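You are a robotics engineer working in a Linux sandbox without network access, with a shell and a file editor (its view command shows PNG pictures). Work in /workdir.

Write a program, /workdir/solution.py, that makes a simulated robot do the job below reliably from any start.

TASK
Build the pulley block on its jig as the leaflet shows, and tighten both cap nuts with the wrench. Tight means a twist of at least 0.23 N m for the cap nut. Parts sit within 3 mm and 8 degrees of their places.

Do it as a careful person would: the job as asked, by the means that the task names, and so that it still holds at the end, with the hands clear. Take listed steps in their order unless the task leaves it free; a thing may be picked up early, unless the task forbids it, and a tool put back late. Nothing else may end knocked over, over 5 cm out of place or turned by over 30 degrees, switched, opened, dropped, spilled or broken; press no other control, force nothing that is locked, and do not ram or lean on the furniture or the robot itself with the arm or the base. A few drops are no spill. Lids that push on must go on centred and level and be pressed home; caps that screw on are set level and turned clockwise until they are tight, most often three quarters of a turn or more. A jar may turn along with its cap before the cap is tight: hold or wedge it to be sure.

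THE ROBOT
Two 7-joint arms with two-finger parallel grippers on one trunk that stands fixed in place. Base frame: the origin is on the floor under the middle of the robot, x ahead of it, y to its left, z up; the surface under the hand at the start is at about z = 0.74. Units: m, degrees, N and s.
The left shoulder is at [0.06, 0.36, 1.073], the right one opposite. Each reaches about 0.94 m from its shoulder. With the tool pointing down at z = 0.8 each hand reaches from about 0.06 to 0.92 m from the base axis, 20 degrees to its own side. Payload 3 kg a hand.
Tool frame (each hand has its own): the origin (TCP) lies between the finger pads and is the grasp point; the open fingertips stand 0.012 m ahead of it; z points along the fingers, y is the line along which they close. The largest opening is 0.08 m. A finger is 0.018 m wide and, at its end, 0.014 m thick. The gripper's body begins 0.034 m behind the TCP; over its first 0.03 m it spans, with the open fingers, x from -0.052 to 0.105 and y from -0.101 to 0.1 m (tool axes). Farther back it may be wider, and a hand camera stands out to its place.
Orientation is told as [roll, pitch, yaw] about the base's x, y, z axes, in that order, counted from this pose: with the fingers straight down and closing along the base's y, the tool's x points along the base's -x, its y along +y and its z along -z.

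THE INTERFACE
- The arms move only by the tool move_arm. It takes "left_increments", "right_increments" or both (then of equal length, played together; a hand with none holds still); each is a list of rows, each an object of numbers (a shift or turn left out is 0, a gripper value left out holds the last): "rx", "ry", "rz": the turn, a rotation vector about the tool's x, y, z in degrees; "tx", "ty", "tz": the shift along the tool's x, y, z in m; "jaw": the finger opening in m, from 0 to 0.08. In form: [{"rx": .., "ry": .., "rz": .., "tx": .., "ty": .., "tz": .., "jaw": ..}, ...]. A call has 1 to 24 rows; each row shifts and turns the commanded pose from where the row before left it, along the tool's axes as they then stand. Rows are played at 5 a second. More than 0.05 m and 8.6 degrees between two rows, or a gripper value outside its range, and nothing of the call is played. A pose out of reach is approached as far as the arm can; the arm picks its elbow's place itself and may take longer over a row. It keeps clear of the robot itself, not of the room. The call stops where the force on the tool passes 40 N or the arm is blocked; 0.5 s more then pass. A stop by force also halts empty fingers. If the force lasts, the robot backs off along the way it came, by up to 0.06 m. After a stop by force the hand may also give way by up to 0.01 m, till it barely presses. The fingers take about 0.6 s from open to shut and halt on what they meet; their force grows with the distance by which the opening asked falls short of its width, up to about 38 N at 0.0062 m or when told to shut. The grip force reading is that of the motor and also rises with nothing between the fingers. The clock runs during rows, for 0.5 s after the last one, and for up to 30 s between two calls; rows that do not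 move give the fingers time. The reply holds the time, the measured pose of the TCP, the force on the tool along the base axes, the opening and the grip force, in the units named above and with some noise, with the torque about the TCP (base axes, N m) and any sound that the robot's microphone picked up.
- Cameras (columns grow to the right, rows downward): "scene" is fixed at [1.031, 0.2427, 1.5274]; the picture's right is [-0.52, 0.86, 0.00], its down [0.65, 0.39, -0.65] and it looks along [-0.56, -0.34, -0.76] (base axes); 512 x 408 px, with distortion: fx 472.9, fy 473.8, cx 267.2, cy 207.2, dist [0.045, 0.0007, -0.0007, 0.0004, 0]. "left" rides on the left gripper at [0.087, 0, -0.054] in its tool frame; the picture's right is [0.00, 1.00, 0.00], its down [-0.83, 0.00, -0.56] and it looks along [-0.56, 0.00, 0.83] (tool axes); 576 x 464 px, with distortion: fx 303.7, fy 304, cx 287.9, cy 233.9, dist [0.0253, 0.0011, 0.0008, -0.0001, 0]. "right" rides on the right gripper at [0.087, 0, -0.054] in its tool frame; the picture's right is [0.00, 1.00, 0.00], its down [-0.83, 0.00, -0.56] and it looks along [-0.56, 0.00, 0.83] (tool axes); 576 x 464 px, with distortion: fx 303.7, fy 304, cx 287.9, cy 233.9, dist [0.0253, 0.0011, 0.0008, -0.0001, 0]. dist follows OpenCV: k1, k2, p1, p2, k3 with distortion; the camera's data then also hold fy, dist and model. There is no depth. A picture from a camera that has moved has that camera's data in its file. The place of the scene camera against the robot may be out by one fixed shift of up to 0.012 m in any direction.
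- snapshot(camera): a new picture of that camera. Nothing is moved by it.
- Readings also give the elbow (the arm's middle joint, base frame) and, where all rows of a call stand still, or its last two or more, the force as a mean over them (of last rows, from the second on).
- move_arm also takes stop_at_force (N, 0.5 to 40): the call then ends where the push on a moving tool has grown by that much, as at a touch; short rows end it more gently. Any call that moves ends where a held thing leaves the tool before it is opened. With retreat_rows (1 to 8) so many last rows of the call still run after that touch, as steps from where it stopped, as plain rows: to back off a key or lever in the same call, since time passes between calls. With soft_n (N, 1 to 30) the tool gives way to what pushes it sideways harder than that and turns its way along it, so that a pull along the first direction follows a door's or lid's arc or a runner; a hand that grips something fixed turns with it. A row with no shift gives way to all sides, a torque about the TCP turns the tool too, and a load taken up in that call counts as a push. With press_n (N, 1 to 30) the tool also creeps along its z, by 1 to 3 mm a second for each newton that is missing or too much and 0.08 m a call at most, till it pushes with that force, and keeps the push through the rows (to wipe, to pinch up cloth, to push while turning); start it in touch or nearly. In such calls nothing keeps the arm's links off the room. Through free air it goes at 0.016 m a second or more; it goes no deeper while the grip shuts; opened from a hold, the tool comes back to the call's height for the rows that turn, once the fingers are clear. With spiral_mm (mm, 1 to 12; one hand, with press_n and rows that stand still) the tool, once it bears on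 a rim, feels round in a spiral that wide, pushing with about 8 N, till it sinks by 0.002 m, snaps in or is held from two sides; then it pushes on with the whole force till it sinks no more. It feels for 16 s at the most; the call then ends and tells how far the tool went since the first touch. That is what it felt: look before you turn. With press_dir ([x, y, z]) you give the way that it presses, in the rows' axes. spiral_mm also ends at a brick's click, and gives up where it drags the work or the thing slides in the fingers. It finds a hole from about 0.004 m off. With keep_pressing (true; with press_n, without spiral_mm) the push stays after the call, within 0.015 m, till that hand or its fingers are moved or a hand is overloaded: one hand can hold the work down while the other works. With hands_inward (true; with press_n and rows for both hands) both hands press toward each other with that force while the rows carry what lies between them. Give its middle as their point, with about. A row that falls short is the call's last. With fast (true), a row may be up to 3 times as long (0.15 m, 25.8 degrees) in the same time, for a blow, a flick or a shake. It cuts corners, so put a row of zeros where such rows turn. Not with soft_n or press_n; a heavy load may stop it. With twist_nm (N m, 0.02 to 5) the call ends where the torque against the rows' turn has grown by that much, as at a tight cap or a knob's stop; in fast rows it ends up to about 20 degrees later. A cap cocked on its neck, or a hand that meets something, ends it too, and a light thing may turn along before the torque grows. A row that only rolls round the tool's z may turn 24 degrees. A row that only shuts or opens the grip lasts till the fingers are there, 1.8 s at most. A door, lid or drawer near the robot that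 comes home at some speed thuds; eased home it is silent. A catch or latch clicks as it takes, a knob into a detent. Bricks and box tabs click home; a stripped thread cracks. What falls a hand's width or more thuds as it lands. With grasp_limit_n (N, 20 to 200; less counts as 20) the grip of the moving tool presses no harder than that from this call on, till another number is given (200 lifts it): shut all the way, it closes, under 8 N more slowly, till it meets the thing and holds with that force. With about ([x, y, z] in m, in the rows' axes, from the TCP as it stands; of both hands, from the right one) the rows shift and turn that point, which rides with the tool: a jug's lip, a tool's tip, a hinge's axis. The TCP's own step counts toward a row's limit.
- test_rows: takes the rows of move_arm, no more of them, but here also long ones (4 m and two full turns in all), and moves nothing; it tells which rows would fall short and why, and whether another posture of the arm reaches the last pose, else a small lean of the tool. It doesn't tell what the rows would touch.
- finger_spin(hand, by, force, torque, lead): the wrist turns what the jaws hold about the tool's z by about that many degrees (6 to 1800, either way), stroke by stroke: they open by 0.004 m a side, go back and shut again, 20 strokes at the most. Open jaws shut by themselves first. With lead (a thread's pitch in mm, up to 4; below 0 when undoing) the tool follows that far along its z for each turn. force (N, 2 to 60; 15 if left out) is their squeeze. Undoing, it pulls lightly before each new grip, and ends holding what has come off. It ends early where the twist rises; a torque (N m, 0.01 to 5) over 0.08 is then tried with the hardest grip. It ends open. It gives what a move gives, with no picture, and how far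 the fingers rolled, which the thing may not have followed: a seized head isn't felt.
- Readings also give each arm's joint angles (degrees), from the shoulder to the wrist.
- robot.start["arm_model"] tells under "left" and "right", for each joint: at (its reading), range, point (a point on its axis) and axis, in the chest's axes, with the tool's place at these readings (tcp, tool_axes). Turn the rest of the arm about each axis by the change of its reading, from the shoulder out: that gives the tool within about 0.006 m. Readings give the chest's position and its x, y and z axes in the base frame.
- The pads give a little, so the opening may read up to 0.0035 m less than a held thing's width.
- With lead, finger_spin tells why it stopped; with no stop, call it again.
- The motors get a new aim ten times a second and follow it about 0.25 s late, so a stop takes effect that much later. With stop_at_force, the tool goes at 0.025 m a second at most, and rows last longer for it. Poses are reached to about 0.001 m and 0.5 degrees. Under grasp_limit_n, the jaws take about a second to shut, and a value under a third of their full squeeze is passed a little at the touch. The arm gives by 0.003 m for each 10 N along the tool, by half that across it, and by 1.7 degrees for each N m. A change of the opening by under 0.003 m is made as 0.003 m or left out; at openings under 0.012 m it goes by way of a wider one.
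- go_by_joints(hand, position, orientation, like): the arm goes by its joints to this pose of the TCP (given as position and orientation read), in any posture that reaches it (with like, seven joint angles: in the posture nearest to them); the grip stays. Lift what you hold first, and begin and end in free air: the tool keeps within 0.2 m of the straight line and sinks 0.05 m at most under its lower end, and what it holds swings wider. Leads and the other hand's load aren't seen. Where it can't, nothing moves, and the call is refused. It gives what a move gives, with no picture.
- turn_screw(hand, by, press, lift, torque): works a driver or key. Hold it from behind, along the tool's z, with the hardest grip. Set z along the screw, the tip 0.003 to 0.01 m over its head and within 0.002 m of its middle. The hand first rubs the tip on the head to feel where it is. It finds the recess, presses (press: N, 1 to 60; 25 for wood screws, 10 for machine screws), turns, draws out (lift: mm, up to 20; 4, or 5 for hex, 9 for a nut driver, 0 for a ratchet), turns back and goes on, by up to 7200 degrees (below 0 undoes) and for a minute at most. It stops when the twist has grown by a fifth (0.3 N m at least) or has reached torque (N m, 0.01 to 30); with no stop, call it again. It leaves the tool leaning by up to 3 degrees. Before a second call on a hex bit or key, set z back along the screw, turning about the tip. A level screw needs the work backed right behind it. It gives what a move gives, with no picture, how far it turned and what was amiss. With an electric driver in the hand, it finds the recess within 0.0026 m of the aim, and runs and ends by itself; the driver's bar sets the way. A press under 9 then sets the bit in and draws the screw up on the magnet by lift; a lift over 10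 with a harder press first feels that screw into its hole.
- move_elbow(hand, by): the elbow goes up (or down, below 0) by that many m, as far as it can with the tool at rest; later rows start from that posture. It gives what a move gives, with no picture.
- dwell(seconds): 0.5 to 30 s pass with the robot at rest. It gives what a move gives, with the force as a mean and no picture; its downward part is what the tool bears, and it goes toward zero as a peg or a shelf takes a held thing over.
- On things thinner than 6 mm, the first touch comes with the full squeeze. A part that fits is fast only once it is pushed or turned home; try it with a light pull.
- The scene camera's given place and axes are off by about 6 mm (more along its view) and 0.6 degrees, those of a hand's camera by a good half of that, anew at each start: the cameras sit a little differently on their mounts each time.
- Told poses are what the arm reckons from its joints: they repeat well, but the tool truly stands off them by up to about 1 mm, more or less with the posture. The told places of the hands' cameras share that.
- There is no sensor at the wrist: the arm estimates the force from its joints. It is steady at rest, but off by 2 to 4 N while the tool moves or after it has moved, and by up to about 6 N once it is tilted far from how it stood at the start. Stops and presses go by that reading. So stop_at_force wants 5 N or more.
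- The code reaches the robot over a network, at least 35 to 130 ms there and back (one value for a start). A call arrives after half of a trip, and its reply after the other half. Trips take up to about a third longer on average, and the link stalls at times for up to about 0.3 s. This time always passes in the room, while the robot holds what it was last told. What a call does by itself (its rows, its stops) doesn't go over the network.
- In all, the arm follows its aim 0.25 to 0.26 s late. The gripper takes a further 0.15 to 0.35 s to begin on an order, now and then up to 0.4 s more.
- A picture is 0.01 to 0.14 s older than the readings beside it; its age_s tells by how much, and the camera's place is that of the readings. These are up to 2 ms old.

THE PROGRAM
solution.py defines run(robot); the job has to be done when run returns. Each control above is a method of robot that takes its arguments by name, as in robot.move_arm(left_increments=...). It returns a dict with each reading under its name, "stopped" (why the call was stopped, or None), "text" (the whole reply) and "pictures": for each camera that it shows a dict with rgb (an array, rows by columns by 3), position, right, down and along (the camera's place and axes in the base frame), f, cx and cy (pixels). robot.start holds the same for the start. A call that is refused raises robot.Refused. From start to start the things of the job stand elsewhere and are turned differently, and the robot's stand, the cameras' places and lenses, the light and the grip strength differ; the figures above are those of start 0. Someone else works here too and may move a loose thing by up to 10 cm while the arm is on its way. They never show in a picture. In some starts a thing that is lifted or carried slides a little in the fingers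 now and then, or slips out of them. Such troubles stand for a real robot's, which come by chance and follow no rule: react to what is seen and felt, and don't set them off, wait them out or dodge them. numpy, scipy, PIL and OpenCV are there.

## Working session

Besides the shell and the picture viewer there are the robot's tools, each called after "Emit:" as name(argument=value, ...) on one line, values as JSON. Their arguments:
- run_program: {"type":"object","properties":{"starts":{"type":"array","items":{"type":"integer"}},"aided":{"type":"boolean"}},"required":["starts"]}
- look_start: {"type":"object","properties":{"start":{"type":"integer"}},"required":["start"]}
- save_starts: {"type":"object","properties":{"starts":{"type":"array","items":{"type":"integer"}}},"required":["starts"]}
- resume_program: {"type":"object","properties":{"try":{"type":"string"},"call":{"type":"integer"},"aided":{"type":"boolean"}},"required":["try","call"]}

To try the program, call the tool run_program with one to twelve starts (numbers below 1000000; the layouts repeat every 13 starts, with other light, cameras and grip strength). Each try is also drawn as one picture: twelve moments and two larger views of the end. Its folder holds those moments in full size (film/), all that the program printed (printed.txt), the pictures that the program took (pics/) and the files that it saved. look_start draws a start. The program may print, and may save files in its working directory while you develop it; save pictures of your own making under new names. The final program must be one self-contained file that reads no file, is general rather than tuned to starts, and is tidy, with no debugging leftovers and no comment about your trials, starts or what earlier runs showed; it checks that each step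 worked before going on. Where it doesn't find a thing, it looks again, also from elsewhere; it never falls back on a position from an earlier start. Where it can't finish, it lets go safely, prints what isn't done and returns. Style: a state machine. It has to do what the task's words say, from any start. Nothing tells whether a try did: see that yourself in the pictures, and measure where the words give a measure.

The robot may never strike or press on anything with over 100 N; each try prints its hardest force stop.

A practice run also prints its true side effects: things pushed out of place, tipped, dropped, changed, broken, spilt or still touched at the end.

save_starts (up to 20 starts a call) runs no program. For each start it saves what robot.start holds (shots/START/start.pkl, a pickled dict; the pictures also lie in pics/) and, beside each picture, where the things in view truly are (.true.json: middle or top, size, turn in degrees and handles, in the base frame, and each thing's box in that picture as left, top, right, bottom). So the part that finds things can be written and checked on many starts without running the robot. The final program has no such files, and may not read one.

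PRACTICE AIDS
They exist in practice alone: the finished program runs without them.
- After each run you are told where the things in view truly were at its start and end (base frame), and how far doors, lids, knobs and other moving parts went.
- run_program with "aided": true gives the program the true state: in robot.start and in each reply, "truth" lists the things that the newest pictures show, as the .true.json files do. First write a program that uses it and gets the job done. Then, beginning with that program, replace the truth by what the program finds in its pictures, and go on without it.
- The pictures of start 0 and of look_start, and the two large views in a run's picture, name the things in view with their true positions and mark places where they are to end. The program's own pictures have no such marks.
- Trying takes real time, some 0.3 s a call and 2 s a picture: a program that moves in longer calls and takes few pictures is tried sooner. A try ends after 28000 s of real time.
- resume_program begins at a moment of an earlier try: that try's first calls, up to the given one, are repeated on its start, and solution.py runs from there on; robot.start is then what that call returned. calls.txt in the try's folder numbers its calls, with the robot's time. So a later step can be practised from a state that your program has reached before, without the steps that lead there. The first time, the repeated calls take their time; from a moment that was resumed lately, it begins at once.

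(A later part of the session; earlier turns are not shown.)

```bash
cd /workdir && sed -n 1,300p src/h_job.py
```

```text
# ---------------------------------------------------------------------------
# The job, as a state machine
# ---------------------------------------------------------------------------

class State(Enum):
    PREPARE = auto()    # find the jig, and how the cameras sit on the hands
    SURVEY = auto()     # map the table and find the parts
    SEARCH = auto()     # look for a part that has fallen
    CHOOSE = auto()     # decide which part comes next
    PLAN = auto()       # decide how to take it
    INSPECT = auto()    # look at it closely
    DRAG = auto()       # draw it out of a place where it cannot be gripped
    PICK = auto()
    CARRY = auto()      # decide where it can go with the grip as it is
    STAGE = auto()      # lay it on bare wood, to take it anew
    MOUNT = auto()      # put it on its stud
    CHECK = auto()      # see that it sits there
    SPIN = auto()       # run a nut down with the fingers
    FIT = auto()        # put the wrench on a nut
    TIGHTEN = auto()
    LIFT_OFF = auto()   # take the wrench off the nut
    PUT_BACK = auto()   # lay the wrench where it was
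    RECOVER = auto()    # get clear after a move that was hindered
    FINISH = auto()


@dataclass(frozen=True)
class Step:
    text: str
    kind: Kind
    state: State        # what is done once the part is in the hand
    stud: int = 0       # -1: the stud for the sheaves, 1: the one for the hook, 0: both
    height: float = 0   # of the part's underside above the table


STEPS = (
    Step("the sleeve on its stud", sleeve, State.MOUNT, -1, 23.5 * MM),
    Step("the first sheave on the sleeve", sheave, State.MOUNT, -1, 23.5 * MM),
    Step("the disc on the sleeve", disc, State.MOUNT, -1, 40.5 * MM),
    Step("the second sheave on the sleeve", sheave, State.MOUNT, -1, 43.5 * MM),
    Step("the first collar on its stud", collar, State.MOUNT, 1, 23.5 * MM),
    Step("the hook on its stud", hook, State.MOUNT, 1, 35.5 * MM),
    Step("the second collar on its stud", collar, State.MOUNT, 1, 48.5 * MM),
    Step("the cheek plate on both studs", plate, State.MOUNT, 0, 61 * MM),
    Step("a cap nut over the sheaves", nut, State.MOUNT, -1, 64.5 * MM),
    Step("a cap nut over the hook", nut, State.MOUNT, 1, 64.5 * MM),
    Step("tightening the nut over the hook", wrench, State.FIT, 1, 72.5 * MM),
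    Step("tightening the nut over the sheaves", wrench, State.FIT, -1, 72.5 * MM),
    Step("the wrench back in its place", wrench, State.PUT_BACK))

THREAD = 9 * MM         # a nut that is not yet screwed on stands this much over its seat
SLEEVE_GUIDES = 52 * MM     # a part that is let go below this height slides down to its seat
TORQUE = 0.7            # N m: well over what is asked, as the reading is coarse
SWING = 48              # degrees: the longest stroke of the wrench
MOST_TRIES = {State.CHOOSE: 60, State.PLAN: 60, State.CARRY: 60, State.LIFT_OFF: 60,
              State.INSPECT: 30, State.FIT: 30}     # within one step; 14 for the other states
SURVEY_SPOTS = [(x, -0.02) for x in (0.3, 0.12, -0.06, -0.24)] + [(x, -0.19) for x in (-0.24, -0.06, 0.12, 0.3)]


def rocking(start, end, reach, angle, rows=20):
    """Small poses that go from one height to another, swaying to all sides and turning to and fro.

    The wrench's ring has hardly any play: moved straight, it catches on a nut and jams there.
    """
    return [shift(z=height) @ turn(z=30 * (row // 2)) @ shift(reach * (-1) ** row)
            @ turn(z=angle * np.sin(0.9 * row) - 30 * (row // 2))
            for row, height in enumerate(np.linspace(start, end, rows))] + [shift(z=end)]


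class Job:
    def __init__(self, robot):
        self.robot = robot
        self.troubles = Hindered, robot.Refused, ValueError, cv2.error
        readings = dict(robot.start)
        self.arms = [Arm(robot, side, readings) for side in ("left", "right")]
        self.arm = self.bench = None    # the arm that is at work; the other one waits at home
        self.steps, self.tries = list(STEPS), Counter()
        self.part = self.way = None     # the part that is dealt with, and how it is taken
        self.end = None                 # how it is set down
        self.hold = None                # the tool's pose in that part's frame, while it is held
        self.inspected = self.clearing = self.tight = False
        self.surveys = 0
        self.hindered = None            # the state that could not go on
        self.handled = []               # the parts that a hand has been at, where they were last
        self.dismissed = []             # the places of false sightings
        self.failed = []                # the tool's poses in which this step did not work
        self.nuts, self.wrench_home = {}, None

    def run(self, state=State.PREPARE):
        while state is not State.FINISH:
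            self.tries[state] += 1
            if self.tries[state] > MOST_TRIES.get(state, 14):
                break
            try:
                state = getattr(self, state.name.lower())()
            except self.troubles as trouble:
                print(f"{self.steps[0].text}: {trouble}")
                self.hindered, state = state, State.RECOVER
        self.finish()

    # -- helpers --------------------------------------------------------------

    def use(self, arm):
        if self.arm not in (None, arm):
            self.arm.travel(self.arm.home, self.bench.relief())
        if self.arm is not arm:
            arm.swing_elbow(-ASIDE, arm.home[2, 3])     # from there the elbow comes up as the arm reaches out
        self.arm = arm
        if arm.jig is not None:
            self.bench.move_jig(arm.jig)

    def travel(self, goal, jaw=None):
        load = (np.zeros((0, 3)) if self.hold is None
                else apply(inverse(self.hold), self.part.kind.shape.hull))
        self.arm.travel(goal, self.bench.relief(), load, jaw)

    def look_at(self, point, distance, yaw, pitch, arms=None, jaw=WIDE_OPEN):
        """A view of a point from whichever of the arms gets it best; None if none gets one."""
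        relief = self.bench.relief()
        options = [(*viewpoint(arm, point, distance, relief, yaw, pitch), arm) for arm in arms or self.arms]
        tool, cost, arm = min(options, key=lambda entry: entry[1] + 2 * (entry[2] is not self.arm))
        if not np.isfinite(cost):
            return None
        self.use(arm)
        self.travel(tool, jaw)
        return arm.look()

    def look_around(self, point, distance, yaws, arms=None):
        views = list(filter(None, (self.look_at(point, distance, yaw, 10, arms) for yaw in yaws)))
        if not views:
            raise Hindered("neither hand gets a view of the part")
        return views

    def missing(self):
        """One kind for each part that is still needed and not known to lie anywhere."""
        due = Counter([step.kind for step in self.steps if step.state is State.MOUNT] + [wrench])
        return list((due - Counter(part.kind for part in self.bench.loose)).elements())

    def lost_part(self):
        """Of the kinds that are missing, the part that a hand was at last. Or None."""
        return next((part for part in reversed(self.handled) if part.kind in self.missing()), None)

    def lose(self):
        """Forgets where the part is, and tells how to look for it."""
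        part, self.part = self.part, None
        self.bench.remove(part)
        near_jig = part is self.lost_part() and apart(part.pose, self.bench.jig) < 0.12
        return State.SEARCH if near_jig else State.SURVEY

    def mistrust(self, tool):
        """The cost of a pose for being like those that did not work."""
        return 3 * sum(is_near(tool, other, 8 * MM, 18) for other in self.failed)

    def seat(self, step):
        return self.bench.jig @ shift(step.stud * STUD_SPAN, 0, step.height)

    def target(self, step):
        if step.state is State.PUT_BACK:
            home = self.part.pose if self.wrench_home is None else self.wrench_home
            return Target(np.array([home @ turn(x=roll) for roll in ROLLS]), 3 * MM)
        if step.state is State.FIT:
            ring = shift(*self.seat(step)[:3, 3]) @ turn(z=heading(self.nuts[step.stud].pose[:, 0]))
            return Target(ring @ wrench.twins, 0.5 * MM, True, SWING, WRENCH.hull[WRENCH.hull[:, 0] > 0.025])
        if step.kind is nut:
            return Target(shift(z=THREAD) @ self.seat(step) @ nut.twins, MM, True)
        return Target(self.seat(step) @ step.kind.twins, max(SLEEVE_GUIDES - step.height, 4 * MM), True)

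    def targets(self, step):
        """Where the part of this step is to go, one place after the other."""
        return [self.target(step) for step in (self.steps if step.kind is wrench else [step])]

    def last_step(self, kind):
        """The last of the steps that mount this kind, and the bench as it will be before it."""
        index = max(k for k, step in enumerate(self.steps) if step.kind is kind)
        return self.steps[index], self.bench.with_mounted(
            [Part(step.kind, self.seat(step)) for step in self.steps[:index]])

    def is_hemmed_in(self, part):
        """Whether the block, as it grows, would make a part hard to take."""
        if part.kind is wrench:
            return False
        later = picks(self.arms, part, self.last_step(part.kind)[1], False)
        if len(later) < 6:
            return True
        return (apart(part.pose, self.bench.jig) < 0.16
                and later[0].cost > picks(self.arms, part, self.bench, False)[0].cost + 1)

    def hover(self, tool, opening):
        """How far above this pose the hand is well clear of the part."""
        top = apply(self.part.pose, self.part.kind.shape.hull)[:, 2].max()
        return max(top + 12 * MM - apply(tool, hand_points(opening))[:, 2].min(), 0)

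    def is_holding(self):
        return -self.way.grip.give < self.arm.opening - self.way.grip.width < 2.5 * MM

    def see_hold(self, screens=(), view=None, finder=find_in_hand):
        """Finds how the part lies in the fingers. Returns how far it has moved in them."""
        kind, before = self.part.kind, self.hold
        if not self.is_holding():
            raise Hindered(f"the {kind.name} has left the fingers")
        hold, share = finder(view or self.arm.look(), kind, before, screens)
        if share < 0.25:
            self.way.firm = False
            return np.inf
        self.hold = hold
        return np.linalg.norm(apply(inverse(hold), kind.shape.hull)
                              - apply(inverse(before), kind.shape.hull), axis=1).max()

    def placings(self, target):
        return placings(self.arm, self.hold, self.way.grip, target, self.bench.relief())

    def layings(self, bench):
        """The ways to lay the held part on bare wood, from as low as the hand gets."""
        ends = self.placings(Target(bench.free_poses(self.part.kind, self.arms), 30 * MM))
        lowest = min((end.lift for end in ends), default=0)
        return [end for end in ends if end.lift < max(lowest + 3 * MM, 10 * MM)]

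    def let_go(self):
        self.part.pose = self.arm.tool @ inverse(self.hold)
        self.hold = None
        self.arm.set_jaw(self.way.grip.opening)
        self.arm.rise(25 * MM)

    def lay_down(self, pose):
        self.travel(shift(z=15 * MM) @ pose @ self.hold)
        self.see_hold()
        self.arm.settle(shift(z=15 * MM) @ pose @ self.hold)
        self.arm.feel((pose @ self.hold)[2, 3] - 1.5 * MM)
        self.let_go()
        self.part.pose, self.part.fallen, self.inspected = pose, False, False
        self.bench.loose.append(self.part)

    def step_done(self):
        self.steps.pop(0)
        self.tries.clear()
        self.failed.clear()
        return State.FINISH if not self.steps else State.CHOOSE if self.hold is None else State.CARRY

    # -- states ---------------------------------------------------------------

    def prepare(self):
        for arm in self.arms:
            raised = shift(z=arm.home[2, 3] - arm.tool[2, 3]) @ arm.tool
            arm.follow(paced([arm.tool, raised]))
            arm.follow(paced(arm.route(arm.home)))
        self.arm = None
        picture = self.robot.snapshot(camera="scene")["pictures"]["scene"]
        views = [View(picture, told_camera(picture))]
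        jig = find_jig(views) if self.tries[State.PREPARE] % 2 else None
        if jig is None:
            for arm in self.arms:
                arm.follow(paced(arm.route(shift(0.25, -0.6 * arm.home[1, 3]) @ arm.home @ turn(y=-20))))
                views.append(arm.look())
                arm.follow(paced(arm.route(arm.home)))
            jig = find_jig(views[1:])
        if jig is None:
            return State.PREPARE
        leaflet = find_leaflet(Mosaic(views, [(JIG, jig)]), jig)
        self.bench = Bench(jig, jig @ shift(y=0.1) if leaflet is None else leaflet)
        for arm in self.arms:
            views = [self.look_at(apply(self.bench.jig, 0.03 * UP), 0.19, yaw, 0, [arm], jaw)
                     for yaw, jaw in ((-45, 0.08), (5, 0.055), (55, 0.035), (105, 0.08))]
            if all(views):
                mount, jig, share = calibrate(views, self.bench.jig)
                if share > 0.6:
                    arm.mount, arm.jig, arm.wood = mount, jig, wood_hue(views)
                    self.use(arm)
        if all(arm.jig is not None for arm in self.arms):
            return State.SURVEY
        if self.tries[State.PREPARE] < 3:
            return State.PREPARE
        self.arms = [arm for arm in self.arms if arm.jig is not None]
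        return State.SURVEY if self.arms else State.FINISH

    def survey(self):
        yaw, offset = ((10, 0), (80, 0.06), (-45, -0.06))[self.surveys % 3]
        self.surveys += 1
        views = [self.look_at(apply(self.bench.jig, [x + offset, y, 0]), 0.27, yaw, 15)
                 for x, y in SURVEY_SPOTS]
        allowed = np.min([arm.chain.stretch(Mosaic.GRID) for arm in self.arms], axis=0) < 0.97
        for place in self.dismissed:
            allowed &= np.linalg.norm(Mosaic.GRID - place[:2], axis=-1) > 0.012
        self.bench.loose = [part for part in self.bench.loose if part.fallen]
        self.bench.update(list(filter(None, views)), self.missing(), allowed)
        return State.SEARCH if self.lost_part() and self.tries[State.SEARCH] < 10 else State.CHOOSE

    def search(self):
        lost, step = self.lost_part(), self.steps[0]
        aside = CHANCE.normal(0, 0.04, 2) * (self.tries[State.SEARCH] > 1)
        guess = Part(lost.kind, shift(*aside, TABLE + 0.03 - lost.middle[2]) @ lost.pose)
        views = self.look_around(guess.middle, 0.19 + 0.5 * lost.kind.reach, (-60, 10, 80, 150))
        part = self.bench.find_fallen(views, guess, 0.06)
        if part is None:
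            return State.SURVEY
        self.part = part
        if part.kind is step.kind and step.state is State.MOUNT:
            seat = max(self.target(step).poses, key=lambda seat: np.sum((seat * part.pose)[:3, :3]))
            if np.linalg.norm(Part(part.kind, seat).middle - part.middle) < 3 * MM:
```

```bash
cd /workdir && sed -n 300,600p src/h_job.py
```

```text
            if np.linalg.norm(Part(part.kind, seat).middle - part.middle) < 3 * MM:
                return self.leave_on(seat)
        self.bench.loose.append(part)
        return State.CHOOSE

    def choose(self):
        self.part = None
        parts = sorted((part for part in self.bench.loose if part.kind is self.steps[0].kind),
                       key=lambda part: apart(part.pose, self.bench.jig))
        if not parts:
            self.dismissed.clear()
            return State.SURVEY
        at_outset = self.steps[0] is STEPS[0] and self.tries[State.CHOOSE] < 8
        hemmed_in = [part for part in self.bench.loose if at_outset and self.is_hemmed_in(part)]
        self.part, self.clearing, self.inspected = (hemmed_in + parts)[0], bool(hemmed_in), False
        return State.PLAN

    def plan(self):
        part, targets = self.part, self.targets(self.steps[0])

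        def ranked(firm):
            ways = picks(self.arms, part, self.bench, firm)
            for way in ways:
                way.cost += 0.7 * (way.arm is not self.arm) + self.mistrust(way.tool)
            return sorted(ways, key=lambda way: way.cost)

        direct = not self.clearing and direct_pick(ranked(targets[0].firm), part, targets,
                                                   self.bench.relief(without=part))
        self.way = direct or next(iter(ranked(False)), None)
        if not self.inspected:
            return State.INSPECT
        return State.PICK if self.way else State.DRAG

    def inspect(self):
        part, bench = self.part, self.bench
        views = self.look_around(part.middle, 0.14 + 0.6 * part.kind.reach, (-60, 30, 120),
                                 self.way and [self.way.arm])
        found = bench.find_again(views, part)
        if found is None:
            if not (part.fallen or part in self.handled):
                self.dismissed.append(part.middle)
            return self.lose()
        part.pose, self.inspected = found.pose, True
        bench.update_around(part, views)
        if self.steps[0].state is State.PUT_BACK and is_near(part.pose, self.wrench_home, 0.025, 15):
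            return self.step_done()
        return State.PLAN

    def drag(self):
        part = self.part
        plan = best_drag(self.arms, part, self.bench)
        if plan is None:
            return self.lose()
        arm, tool, way = plan
        self.use(arm)
        self.handled.append(part)
        self.travel(shift(z=self.hover(tool, 0.0)) @ tool, 0.0)
        arm.feel(tool[2, 3] - 3 * MM)
        part.pose = shift(*way) @ part.pose
        arm.slide(shift(*way) @ arm.tool, 5 * MM, press_n=TOUCH_N, press_dir=list(-arm.tool[2, :3]))
        arm.rise(30 * MM)
        return self.lose()

    def pick(self):
        part, kind, way, arm = self.part, self.part.kind, self.way, self.way.arm
        self.use(arm)
        self.handled.append(part)
        hover = self.hover(way.tool, way.grip.opening)
        self.travel(shift(z=hover) @ way.tool, way.grip.opening)
        pose, share = refine([arm.look()], kind, part.pose, self.bench.bodies(without=part), 3 * MM, 3)
        if share < 0.75 * kind.share or apart(pose, part.pose) > 4 * MM:
            self.failed.append(way.tool)
            return State.INSPECT
        arm.settle(shift(z=hover) @ way.tool)
        if arm.feel(way.tool[2, 3] - 0.5 * MM, 4 * MM) > 5 * MM:
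            raise Hindered(f"the hand met something on its way down to the {kind.name}")
        arm.set_jaw(0)
        hold = inverse(part.pose) @ arm.tool
        offset = apply(inverse(arm.tool), (part.pose @ way.grip.frame)[:3, 3])[1]
        on_nut = kind is wrench and any(apart(part.pose, other.pose) < 4 * MM for other in self.nuts.values())
        if not (self.is_holding() and (on_nut or arm.rise(12 * MM, pace=4 * MM, stop_at_force=15))):
            raise Hindered(f"the {kind.name} did not come up")
        self.hold = hold @ shift(y=offset)
        self.bench.remove(part)
        if kind is wrench and self.wrench_home is None:
            self.wrench_home = part.pose
        self.see_hold()
        return State.LIFT_OFF if on_nut else State.CARRY

    def carry(self):
        target = self.target(self.steps[0])
        slipped = np.linalg.norm(step_between(self.way.tool, self.part.pose @ self.hold)[3:])
        firm = self.way.firm and slipped < 14 and camera_gap(self.arm, self.part.kind, self.hold) > 0.026
        ends = not self.clearing and (firm or not target.firm) and self.placings(target)
        if not ends:
            return State.STAGE
        self.end = min(ends, key=lambda end: end.cost + self.mistrust(end.pose @ self.hold))
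        return self.steps[0].state

    def stage(self):
        step, bench = self.last_step(self.part.kind) if self.clearing else (self.steps[0], self.bench)
        ends = self.layings(bench)
        if not ends:
            return State.STAGE
        self.lay_down(stopover(ends, self.arms, self.part, self.targets(step), bench))
        return State.CHOOSE if self.clearing else State.PLAN

    def mount(self):
        arm, seat = self.arm, self.end.pose
        over = shift(z=TABLE + STUD_TOP + 5 * MM - seat[2, 3]) @ seat
        self.travel(over @ self.hold)
        if self.see_hold() > 3 * MM:
            return State.CARRY
        arm.settle(over @ self.hold)
        height = (seat @ self.hold)[2, 3] + self.end.lift + (0 if self.part.kind is nut else 1.5 * MM)
        if arm.feel(height) > 3 * MM:
            arm.play([{}] * 3, press_n=8, spiral_mm=3, press_dir=list(-arm.tool[2, :3]))
            arm.feel(height)
        if arm.tool[2, 3] - height > 3 * MM or self.see_hold(self.bench.assembly()) > 3 * MM:
            arm.rise((over @ self.hold)[2, 3] - arm.tool[2, 3] + 5 * MM)
            return State.STAGE if self.tries[State.MOUNT] % 3 == 0 else State.CARRY
        self.let_go()
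        return self.leave_on(seat)

    def leave_on(self, seat):
        self.part.pose = seat
        self.bench.mounted.append(self.part)
        return State.CHECK

    def see_on_stud(self, seat):
        """Looks at the part that was mounted last. False if it doesn't show on its stud."""
        part, views = self.part, []
        for yaw in (0, 110, -70):
            views += filter(None, [self.look_at(apply(seat, part.kind.centre), 0.14 + 0.5 * part.kind.reach,
                                                yaw, 0)])
            if len(views) >= 2:
                pose, share = find_on_stud(views, part.kind, seat, self.bench.assembly(without=part))
                if share > 0.6 * part.kind.share:
                    part.pose = pose
                    return True
        return False

    def check(self):
        part, seat = self.part, self.part.pose
        seen = self.see_on_stud(seat)
        miss = step_between(seat, part.pose)
        if seen and abs(miss[2]) < 3 * MM and (part.kind is not hook or abs(miss[5]) < 4):
            return State.SPIN if part.kind is nut else self.step_done()
        if not seen:
            return self.lose()
        self.bench.remove(part)
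        self.bench.loose.append(part)
        self.inspected = part.fallen = True
        return State.PLAN

    def spin(self):
        part, seat = self.part, self.seat(self.steps[0])
        tools = shift(*seat[:2, 3], part.pose[2, 3] + 14.5 * MM) @ twins(15) @ DOWN
        relief = self.bench.relief()
        costs = np.array([awkwardness(arm, tools, relief, 0.04) + (arm is not self.arm)
                          + abs(arm.chain.wrist_roll(tools) + 45) / 200 for arm in self.arms])
        which, yaw = np.unravel_index(costs.argmin(), costs.shape)
        self.use(self.arms[which])
        arm, tool = self.arm, tools[yaw]
        tool[:2, 3] = self.seat(self.steps[0])[:2, 3]
        self.travel(shift(z=25 * MM) @ tool, 0.03)
        arm.settle(shift(z=25 * MM) @ tool)
        arm.feel(tool[2, 3])
        stops = 0
        for _ in range(9):
            stopped = arm.call("finger_spin", hand=arm.side, by=1200, force=15, torque=0.07, lead=1.5)
            stops = stops + 1 if stopped and arm.readings["fingers rolled"] < 45 else 0
            if stops == 2:
                break
        arm.rise(30 * MM)
        seat = self.seat(self.steps[0])
        if not self.see_on_stud(seat):
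            return self.lose()
        if part.pose[2, 3] - seat[2, 3] > 2.5 * MM:
            return State.SPIN
        part.pose = shift(*seat[:3, 3]) @ turn(z=heading(part.pose[:, 0]))
        self.nuts[self.steps[0].stud] = part
        return self.step_done()

    def ring_height(self):
        """How far the wrench's ring is seen above its place on the nut; inf if it is not over it."""
        seen = np.isfinite(self.see_hold(self.bench.assembly(), finder=find_pivoted))
        miss = (self.arm.tool @ inverse(self.hold) - self.seat(self.steps[0]))[:3, 3]
        return miss[2] if seen and np.linalg.norm(miss[:2]) < 2 * MM else np.inf

    def fit(self):
        arm, part, ring = self.arm, self.nuts[self.steps[0].stud], self.end.pose
        self.travel(shift(z=22 * MM) @ ring @ self.hold)
        view = arm.look()
        if self.see_hold(view=view) > 3 * MM:
            return State.CARRY
        pose = find_through_ring(view, part.pose, view.tool @ inverse(self.hold))
        miss = wrap(heading(pose[:, 0]) - heading(ring[:, 0]), 60)
        part.pose = part.pose @ turn(z=wrap(heading(pose[:, 0]) - heading(part.pose[:, 0])))
        if abs(miss) > 6:
            return State.CARRY
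        ring = shift(*pose[:2, 3], ring[2, 3]) @ turn(z=heading(ring[:, 0]) + miss)
        arm.settle(shift(z=15 * MM) @ ring @ self.hold)
        for start, end, reach, deep_enough in ((12.8, 8.8, 0.9, 12), (8, 0.5, 0.3, 4)):
            arm.follow([ring @ sway @ self.hold for sway in rocking(start * MM, end * MM, reach * MM, 2)])
            if self.ring_height() > deep_enough * MM:
                return State.LIFT_OFF
        return State.TIGHTEN

    def tighten(self):
        arm, part = self.arm, self.nuts[self.steps[0].stud]
        axis = shift(*(arm.tool @ inverse(self.hold))[:3, 3])

        def twist():
            lever = arm.tool[:3, 3] - axis[:3, 3]
            return arm.read("ft_torque")[2] + np.cross(lever, arm.read("wrist_force"))[2]

        def swing(angle):
            return arm.slide(axis @ turn(z=angle) @ inverse(axis) @ arm.tool)

        start, first, twists = heading(arm.tool[:, 1]), twist(), [0.0]
        while min(twists[-2:]) < TORQUE and wrap(start - heading(arm.tool[:, 1])) < self.end.swing - 1 and swing(-3):
            twists.append(twist() - first)
        self.tight = min(twists[-2:]) >= TORQUE and self.ring_height() < 5 * MM
        part.pose = part.pose @ turn(z=wrap(heading(arm.tool[:, 1]) - start))
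        swing(2 + 2 * np.clip(twists[-1], 0, 1.5))
        return State.LIFT_OFF

    def lift_off(self):
        arm = self.arm
        pose = arm.tool @ inverse(self.hold)
        ring = shift(*pose[:3, 3]) @ turn(z=heading(pose[:, 0]))
        arm.follow([ring @ sway @ self.hold for sway in rocking(0, 6 * MM, 0.5 * MM, 1.5)])
        if self.ring_height() < 15 * MM:
            return State.LIFT_OFF
        arm.rise(12 * MM, pace=4 * MM)
        self.see_hold()
        tight, self.tight = self.tight, False
        return self.step_done() if tight else State.CARRY

    def put_back(self):
        self.lay_down(self.end.pose)
        return State.INSPECT

    def recover(self):
        if self.arm is None:
            return State.PREPARE
        if self.hold is not None and self.is_holding():
            self.failed += [self.end.pose @ self.hold] if self.end else []
            self.arm.rise(20 * MM)
            return State.CARRY
        if self.hold is not None:
            self.part.pose, self.hold = self.arm.tool @ inverse(self.hold), None
        self.arm.set_jaw(self.arm.opening + 9 * MM)
        self.arm.rise(40 * MM)
        if self.hindered is State.PICK:
            self.failed.append(self.way.tool)
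        if self.hindered in (State.PREPARE, State.CHECK, State.SPIN):
            return self.hindered
        return self.lose() if self.part else State.SURVEY

    def set_aside(self):
        """Lays what is still held on bare wood."""
        for end in self.layings(self.bench)[:1]:
            self.lay_down(end.pose)

    def go_home(self):
        if self.hold is not None:
            self.let_go()
        self.travel(self.arm.home)

    def finish(self):
        for action, is_due in ((self.set_aside, self.hold is not None), (self.go_home, self.arm)):
            try:
                if is_due:
                    action()
            except self.troubles as trouble:
                print(f"While leaving off: {trouble}")
        for step in self.steps:
            print(f"Not done: {step.text}")
        if not self.steps:
            print("The pulley block is built and both nuts are tight.")


def run(robot):
    Job(robot).run()
```

```bash
cd /workdir && cat src/e_arm.py
```

```text
# ---------------------------------------------------------------------------
# The arms
# ---------------------------------------------------------------------------

CAMERA_MOUNT = pose_of(np.array([[0, -0.82708, -0.56208], [1, 0, 0], [0, -0.56208, 0.82708]]),
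                       (0.0875, 0, -0.054))
WIDE_OPEN = 0.08
TOUCH_N = 6.5
CRUISE = 55 * MM        # the least height at which anything is moved across the table
ROWS_PER_CALL = 24
LINK_RADIUS = 0.07
AROUND_LINK = unit(np.array([way for way in itertools.product((-1, 0, 1), (-1, 0, 1), (-1, 0))
                             if any(way)], np.float32)) * LINK_RADIUS
ASIDE = 22              # degrees of the third joint, for holding the elbow to one side
SWIVELS = -10, 10, -52, 52      # degrees off its top: where the elbow can be kept, and where it may stray


class Hindered(Exception):
    """A move ended early: the hand met something, or lost what it held."""


def told_camera(picture):
    axes = np.column_stack([picture["right"], picture["down"], picture["along"]])
    return pose_of(Rotation.from_matrix(axes).as_matrix(), picture["position"])


def lean_and_yaw(tools):
    """Splits the turn of tool poses into a yaw and a lean (a level rotation vector) after it."""
    ahead = tools[:, :3, 2]
    lean = unit(np.cross(-UP, ahead)) * np.degrees(np.arccos(np.clip(-ahead[:, 2:], -1, 1)))
    back = Rotation.from_rotvec(-lean, degrees=True).apply(-tools[:, :3, 0])
    return lean, np.degrees(np.arctan2(back[:, 1], back[:, 0]))


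def paced(poses, pace=0.035):
    """Poses, one a row, that follow a path, speeding up and slowing down softly."""
    steps = np.array([step_between(*pair) for pair in zip(poses, poses[1:])])
    efforts = np.maximum(np.linalg.norm(steps[:, :3], axis=1) / pace,
                         np.linalg.norm(steps[:, 3:], axis=1) / 8) + 1e-9
    ends = np.cumsum(efforts)
    for count in itertools.count(1):
        speeds = np.minimum(np.minimum(np.arange(count) + 1, count - np.arange(count)) / 4, 1)
        if speeds.sum() >= ends[-1]:
            break
    marks = np.cumsum(speeds) / speeds.sum() * ends[-1]
    index = np.minimum(np.searchsorted(ends, marks), len(steps) - 1)
    shares = 1 - (ends[index] - marks) / efforts[index]
    return [nudged(poses[k], steps[k] * share) for k, share in zip(index, shares)]


class Chain:
    """An arm's joints, for telling which poses it reaches with its elbow up."""

    def __init__(self, model, chest):
        self.at, self.range = np.array(model["at"]), np.array(model["range"])
        self.points = apply(chest, model["point"])
        self.axes = unit(np.array(model["axis"]) @ chest[:3, :3].T)
        self.tool = chest @ pose_of(np.array(model["tool_axes"]).T, model["tcp"])
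        self.mirror = np.sign(self.axes[0, 2])

    def forward(self, angles):
        """The tool's poses, and a point and the axis of every joint."""
        poses, points, axes = np.tile(EYE, (len(angles), 1, 1)), [], []
        for point, axis, change in zip(self.points, self.axes, (angles - self.at).T):
            points.append(poses[:, :3, :3] @ point + poses[:, :3, 3])
            axes.append(poses[:, :3, :3] @ axis)
            joint = steps_as_poses(np.c_[np.zeros((len(angles), 3)), np.outer(change, axis)])
            joint[:, :3, 3] = point - joint[:, :3, :3] @ point
            poses = poses @ joint
        return poses @ self.tool, np.stack(points, 1), np.stack(axes, 1)

    def balls(self, angles):
        """The middles of balls that fill the upper arm, the elbow, the forearm and the wrist."""
        tools, points, axes = self.forward(angles)
        shoulder, _, upper, elbow, _, wrist, flange = points.transpose(1, 0, 2)
        forearm = axes[:, 4] * np.sign(np.sum(axes[:, 4] * (wrist - elbow), 1, keepdims=True))
        bulge = self.mirror * unit(np.cross(flange - wrist, tools[:, :3, 2]))
        return np.stack([upper + share * (shoulder - upper) for share in (0.1, 0.35)]
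                        + [elbow + side * axes[:, 3] for side in (-0.055, 0, 0.055)]
                        + [wrist - back * forearm + side * bulge for back, side in
                           ((0.31, 0), (0.23, 0), (0.16, 0.03), (0.08, 0.07), (0, 0.07), (0, 0))], 1)

    def overlaps(self, angles, relief):
        """How deep the links would be in what stands on the table, for each of the SWIVELS."""
        balls = self.balls(angles)
        axis = unit(balls[:, -1:] - self.points[0])
        aside = np.cross(axis, balls - self.points[0])
        aside[:, -3:] = 0
        swung = np.float32([balls + np.sin(swivel) * aside + (1 - np.cos(swivel)) * np.cross(axis, aside)
                            for swivel in np.radians(SWIVELS)])
        return relief.under(swung[..., None, :] + AROUND_LINK, roomy=True).max((2, 3))

    def bearing(self, tools):
        way = tools[:, :2, 3] - self.points[0, :2]
        return np.degrees(np.arctan2(way[:, 1], way[:, 0]))

    def stretch(self, places):
        return np.linalg.norm(places - self.points[0, :2], axis=-1)

    def wrist_roll(self, tools):
        """About where the last joint stands at these poses."""
        middle = self.range[6].mean()
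        return middle + wrap(self.mirror * (self.bearing(tools) - lean_and_yaw(tools)[1]) - middle)

    def solve(self, tools, third=0.0):
        """For each pose: how awkward it is (inf out of reach), and the joints' angles.

        The third joint's angle is given: with 0 the elbow is at its top.
        """
        angles = np.tile([0.0, 25, third, 110, 0, 45, 0], (len(tools), 1))
        angles[:, 0], angles[:, 6] = self.mirror * self.bearing(tools), self.wrist_roll(tools)
        guess, free = angles[:, 6].copy(), [0, 1, 3, 4, 5, 6]
        for _ in range(12):
            poses, points, axes = self.forward(angles)
            turns = Rotation.from_matrix(tools[:, :3, :3] @ poses[:, :3, :3].transpose(0, 2, 1))
            miss = np.c_[tools[:, :3, 3] - poses[:, :3, 3], 0.2 * turns.as_rotvec()]
            slopes = np.dstack([np.cross(axes, poses[:, None, :3, 3] - points), 0.2 * axes])[:, free]
            step = np.linalg.solve(slopes @ slopes.transpose(0, 2, 1) + 2e-4 * np.eye(6),
                                   slopes @ miss[..., None])[..., 0]
            angles[:, free] += np.degrees(step / np.maximum(1, 2 * abs(step).max(1))[:, None])
            angles[:, 3] = np.maximum(angles[:, 3], self.range[3, 0])
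        room = np.minimum(angles - self.range[:, 0], self.range[:, 1] - angles).min(1)
        room = np.minimum(room, np.minimum(guess - self.range[6, 0], self.range[6, 1] - guess))
        cost = (np.maximum(35 - room, 0) / 20) ** 2
        cost[(room < 10) | (np.linalg.norm(miss, axis=1) > MM)] = np.inf
        return cost, angles


class Arm:
    """One arm with its hand and camera."""

    def __init__(self, robot, side, readings):
        self.robot, self.side, self.readings = robot, side, readings
        chest = pose_of(np.array(readings["chest axes"]).T, readings["chest position"])
        self.chain = Chain(readings["arm_model"][side], chest)
        self.home = shift(0.27, 0.5 if side == "left" else -0.5, 1.15) @ DOWN
        self.mount = CAMERA_MOUNT
        self.jig = None     # the jig's pose as this arm reckons it
        self.wood = None    # the hue of the table in its camera

    def read(self, name):
        return self.readings[f"{self.side}_{name}"]

    @property
    def tool(self):
        axes = Rotation.from_euler("xyz", self.read("orientation"), degrees=True).as_matrix()
        return pose_of(axes, self.read("position")) @ DOWN

    @property
    def opening(self):
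        return self.read("width")

    def call(self, control, **arguments):
        """Uses a control of the robot and returns why it stopped, if it did."""
        self.readings.update(getattr(self.robot, control)(**arguments))
        return self.readings["stopped"]

    def play(self, rows, **options):
        """Plays rows of any number. False if they were stopped on the way."""
        return not any(self.call("move_arm", **{f"{self.side}_increments": rows[k:k + ROWS_PER_CALL]},
                                 **options) for k in range(0, len(rows), ROWS_PER_CALL))

    def follow(self, poses, jaw=None, jaw_row=0, **options):
        """Takes the tool through these poses, one a row. False if it was stopped on the way."""
        steps = [step_between(first, second) for first, second in zip([self.tool, *poses], poses)]
        rows = [dict(zip(("tx", "ty", "tz", "rx", "ry", "rz"), map(float, step))) for step in steps]
        if jaw is not None:
            rows[jaw_row]["jaw"] = float(min(jaw, WIDE_OPEN))
        return self.play(rows + [{}, {}], **options)

    def sweep(self, poses, jaw=None, jaw_row=0):
        """Like follow(), for a move through free air."""
        if not self.follow(poses, jaw, jaw_row):
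            raise Hindered(self.readings["stopped"])

    def slide(self, goal, pace=8 * MM, **options):
        """A short, straight move. False if it was stopped on the way."""
        step = step_between(self.tool, goal)
        count = int(max(np.linalg.norm(step[:3]) / pace, np.linalg.norm(step[3:]) / 3)) + 1
        return self.follow([nudged(self.tool, step * k / count) for k in range(1, count + 1)],
                           **options)

    def rise(self, by, **options):
        return self.slide(shift(z=by) @ self.tool, **options)

    def feel(self, height, pace=2.5 * MM):
        """Lowers the tool to a height, or until it touches. Returns how far above that it ended."""
        self.rise(height - self.tool[2, 3], pace=pace, stop_at_force=TOUCH_N)
        return self.tool[2, 3] - height

    def settle(self, goal):
        """Goes to a pose near by, and makes up for the friction in the joints."""
        for tolerance in (0.3, 0.3, 0.4, 0.5, 0.7, 1.0, 1.5):
            if is_near(self.tool, goal, tolerance * MM, tolerance + 0.1):
                return
            if not self.slide(goal):
                break
        raise Hindered("the hand does not come to rest at its goal")

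    def route(self, goal):
        """Closely spaced poses on the direct way to the goal, within the wrist's range."""
        ends = np.array([self.tool, goal])
        leans, yaws = lean_and_yaw(ends)
        rolls = np.array([self.read("joint angles")[6], self.chain.wrist_roll(ends)[1]])
        likely = self.chain.bearing(ends) - self.chain.mirror * rolls
        yaws = likely + wrap(yaws - likely)
        count = int(max(apart(*ends) / (8 * MM), abs(yaws[1] - yaws[0]) / 3,
                        np.linalg.norm(leans[1] - leans[0]) / 3)) + 2
        turns = np.zeros((count, 6))
        turns[:, 5] = np.linspace(*yaws, count)
        moves = np.c_[np.linspace(*ends[:, :3, 3], count), np.linspace(*leans, count)]
        return steps_as_poses(moves) @ steps_as_poses(turns) @ DOWN

    def travel(self, goal, relief, load=np.zeros((0, 3)), jaw=None):
        """Goes up, across and down to the goal, keeping the hand and its load over everything."""
        poses = self.route(goal)
        points = np.vstack([hand_points(self.opening, self.opening if jaw is None else jaw), load])
        lowest = apply(poses, points)[..., 2].min(1)
        needed = np.maximum(relief.lift(poses, points, roomy=True) + 8 * MM,
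                            TABLE + CRUISE - lowest)
        angles = self.chain.solve(poses + np.maximum(needed, 0)[:, None, None] * (shift(z=1) - EYE))[1]
        needed += np.clip(2.5 * self.chain.overlaps(angles, relief).max(0), 0, 0.15)
        count = np.arange(len(poses))
        ahead = np.maximum(abs(count - count[:, None]) - 2, 0) * 6 * MM
        poses[:, 2, 3] += np.maximum((needed - ahead).max(1), 0)
        rising, across, sinking = map(paced, ([self.tool, poses[0]], poses, [poses[-1], goal]))
        if self.overlaps_at(goal, relief).max() < 0:
            self.sweep(rising + across + sinking, jaw, len(rising))
            self.raise_elbow()
        else:
            self.sweep(rising + across, jaw, len(rising))
            clearest = min((0, -ASIDE, ASIDE),
                           key=lambda third: self.overlaps_at(goal, relief, third).clip(-0.04).sum())
            self.swing_elbow(clearest, goal[2, 3] + 0.08)
            self.sweep(paced([self.tool, goal]))
        if not is_near(self.tool, goal, 12 * MM, 5):
            raise Hindered("the hand fell short of its goal")

    def overlaps_at(self, goal, relief, third=0.0):
        return self.chain.overlaps(self.chain.solve(goal[None], third)[1], relief)

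    def raise_elbow(self):
        """Brings the elbow back up where it has strayed to one side."""
        cost, angles = self.chain.solve(self.tool[None])
        sag = self.chain.forward(angles)[1][0, 3, 2] - self.read("elbow")[2]
        if np.isfinite(cost[0]) and sag > 0.03:
            self.call("move_elbow", hand=self.side, by=float(sag))

    def swing_elbow(self, third, height):
        """Brings the third joint to this angle, with the tool at least so high."""
        angles = np.array(self.read("joint angles"))
        now = wrap(angles[2], 180)
        if abs(now - third) > 10:
            self.rise(max(height - self.tool[2, 3], 0), pace=0.02)
            before, after = (self.chain.solve(self.tool[None], angle)[1][0] for angle in (now, third))
            self.call("go_by_joints", hand=self.side, position=self.read("position"),
                      orientation=self.read("orientation"), like=(angles + after - before).tolist())

    def set_jaw(self, opening):
        self.play([{"jaw": float(min(opening, WIDE_OPEN))}, {}, {}, {}])

    def look(self):
        picture = self.robot.snapshot(camera=self.side)["pictures"][self.side]
        axes = told_camera(picture)[:3, :3] @ CAMERA_MOUNT[:3, :3].T
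        tool = pose_of(Rotation.from_matrix(axes).as_matrix(), self.read("position"))
        return View(picture, tool @ self.mount, tool, self.opening, self.wood)
```

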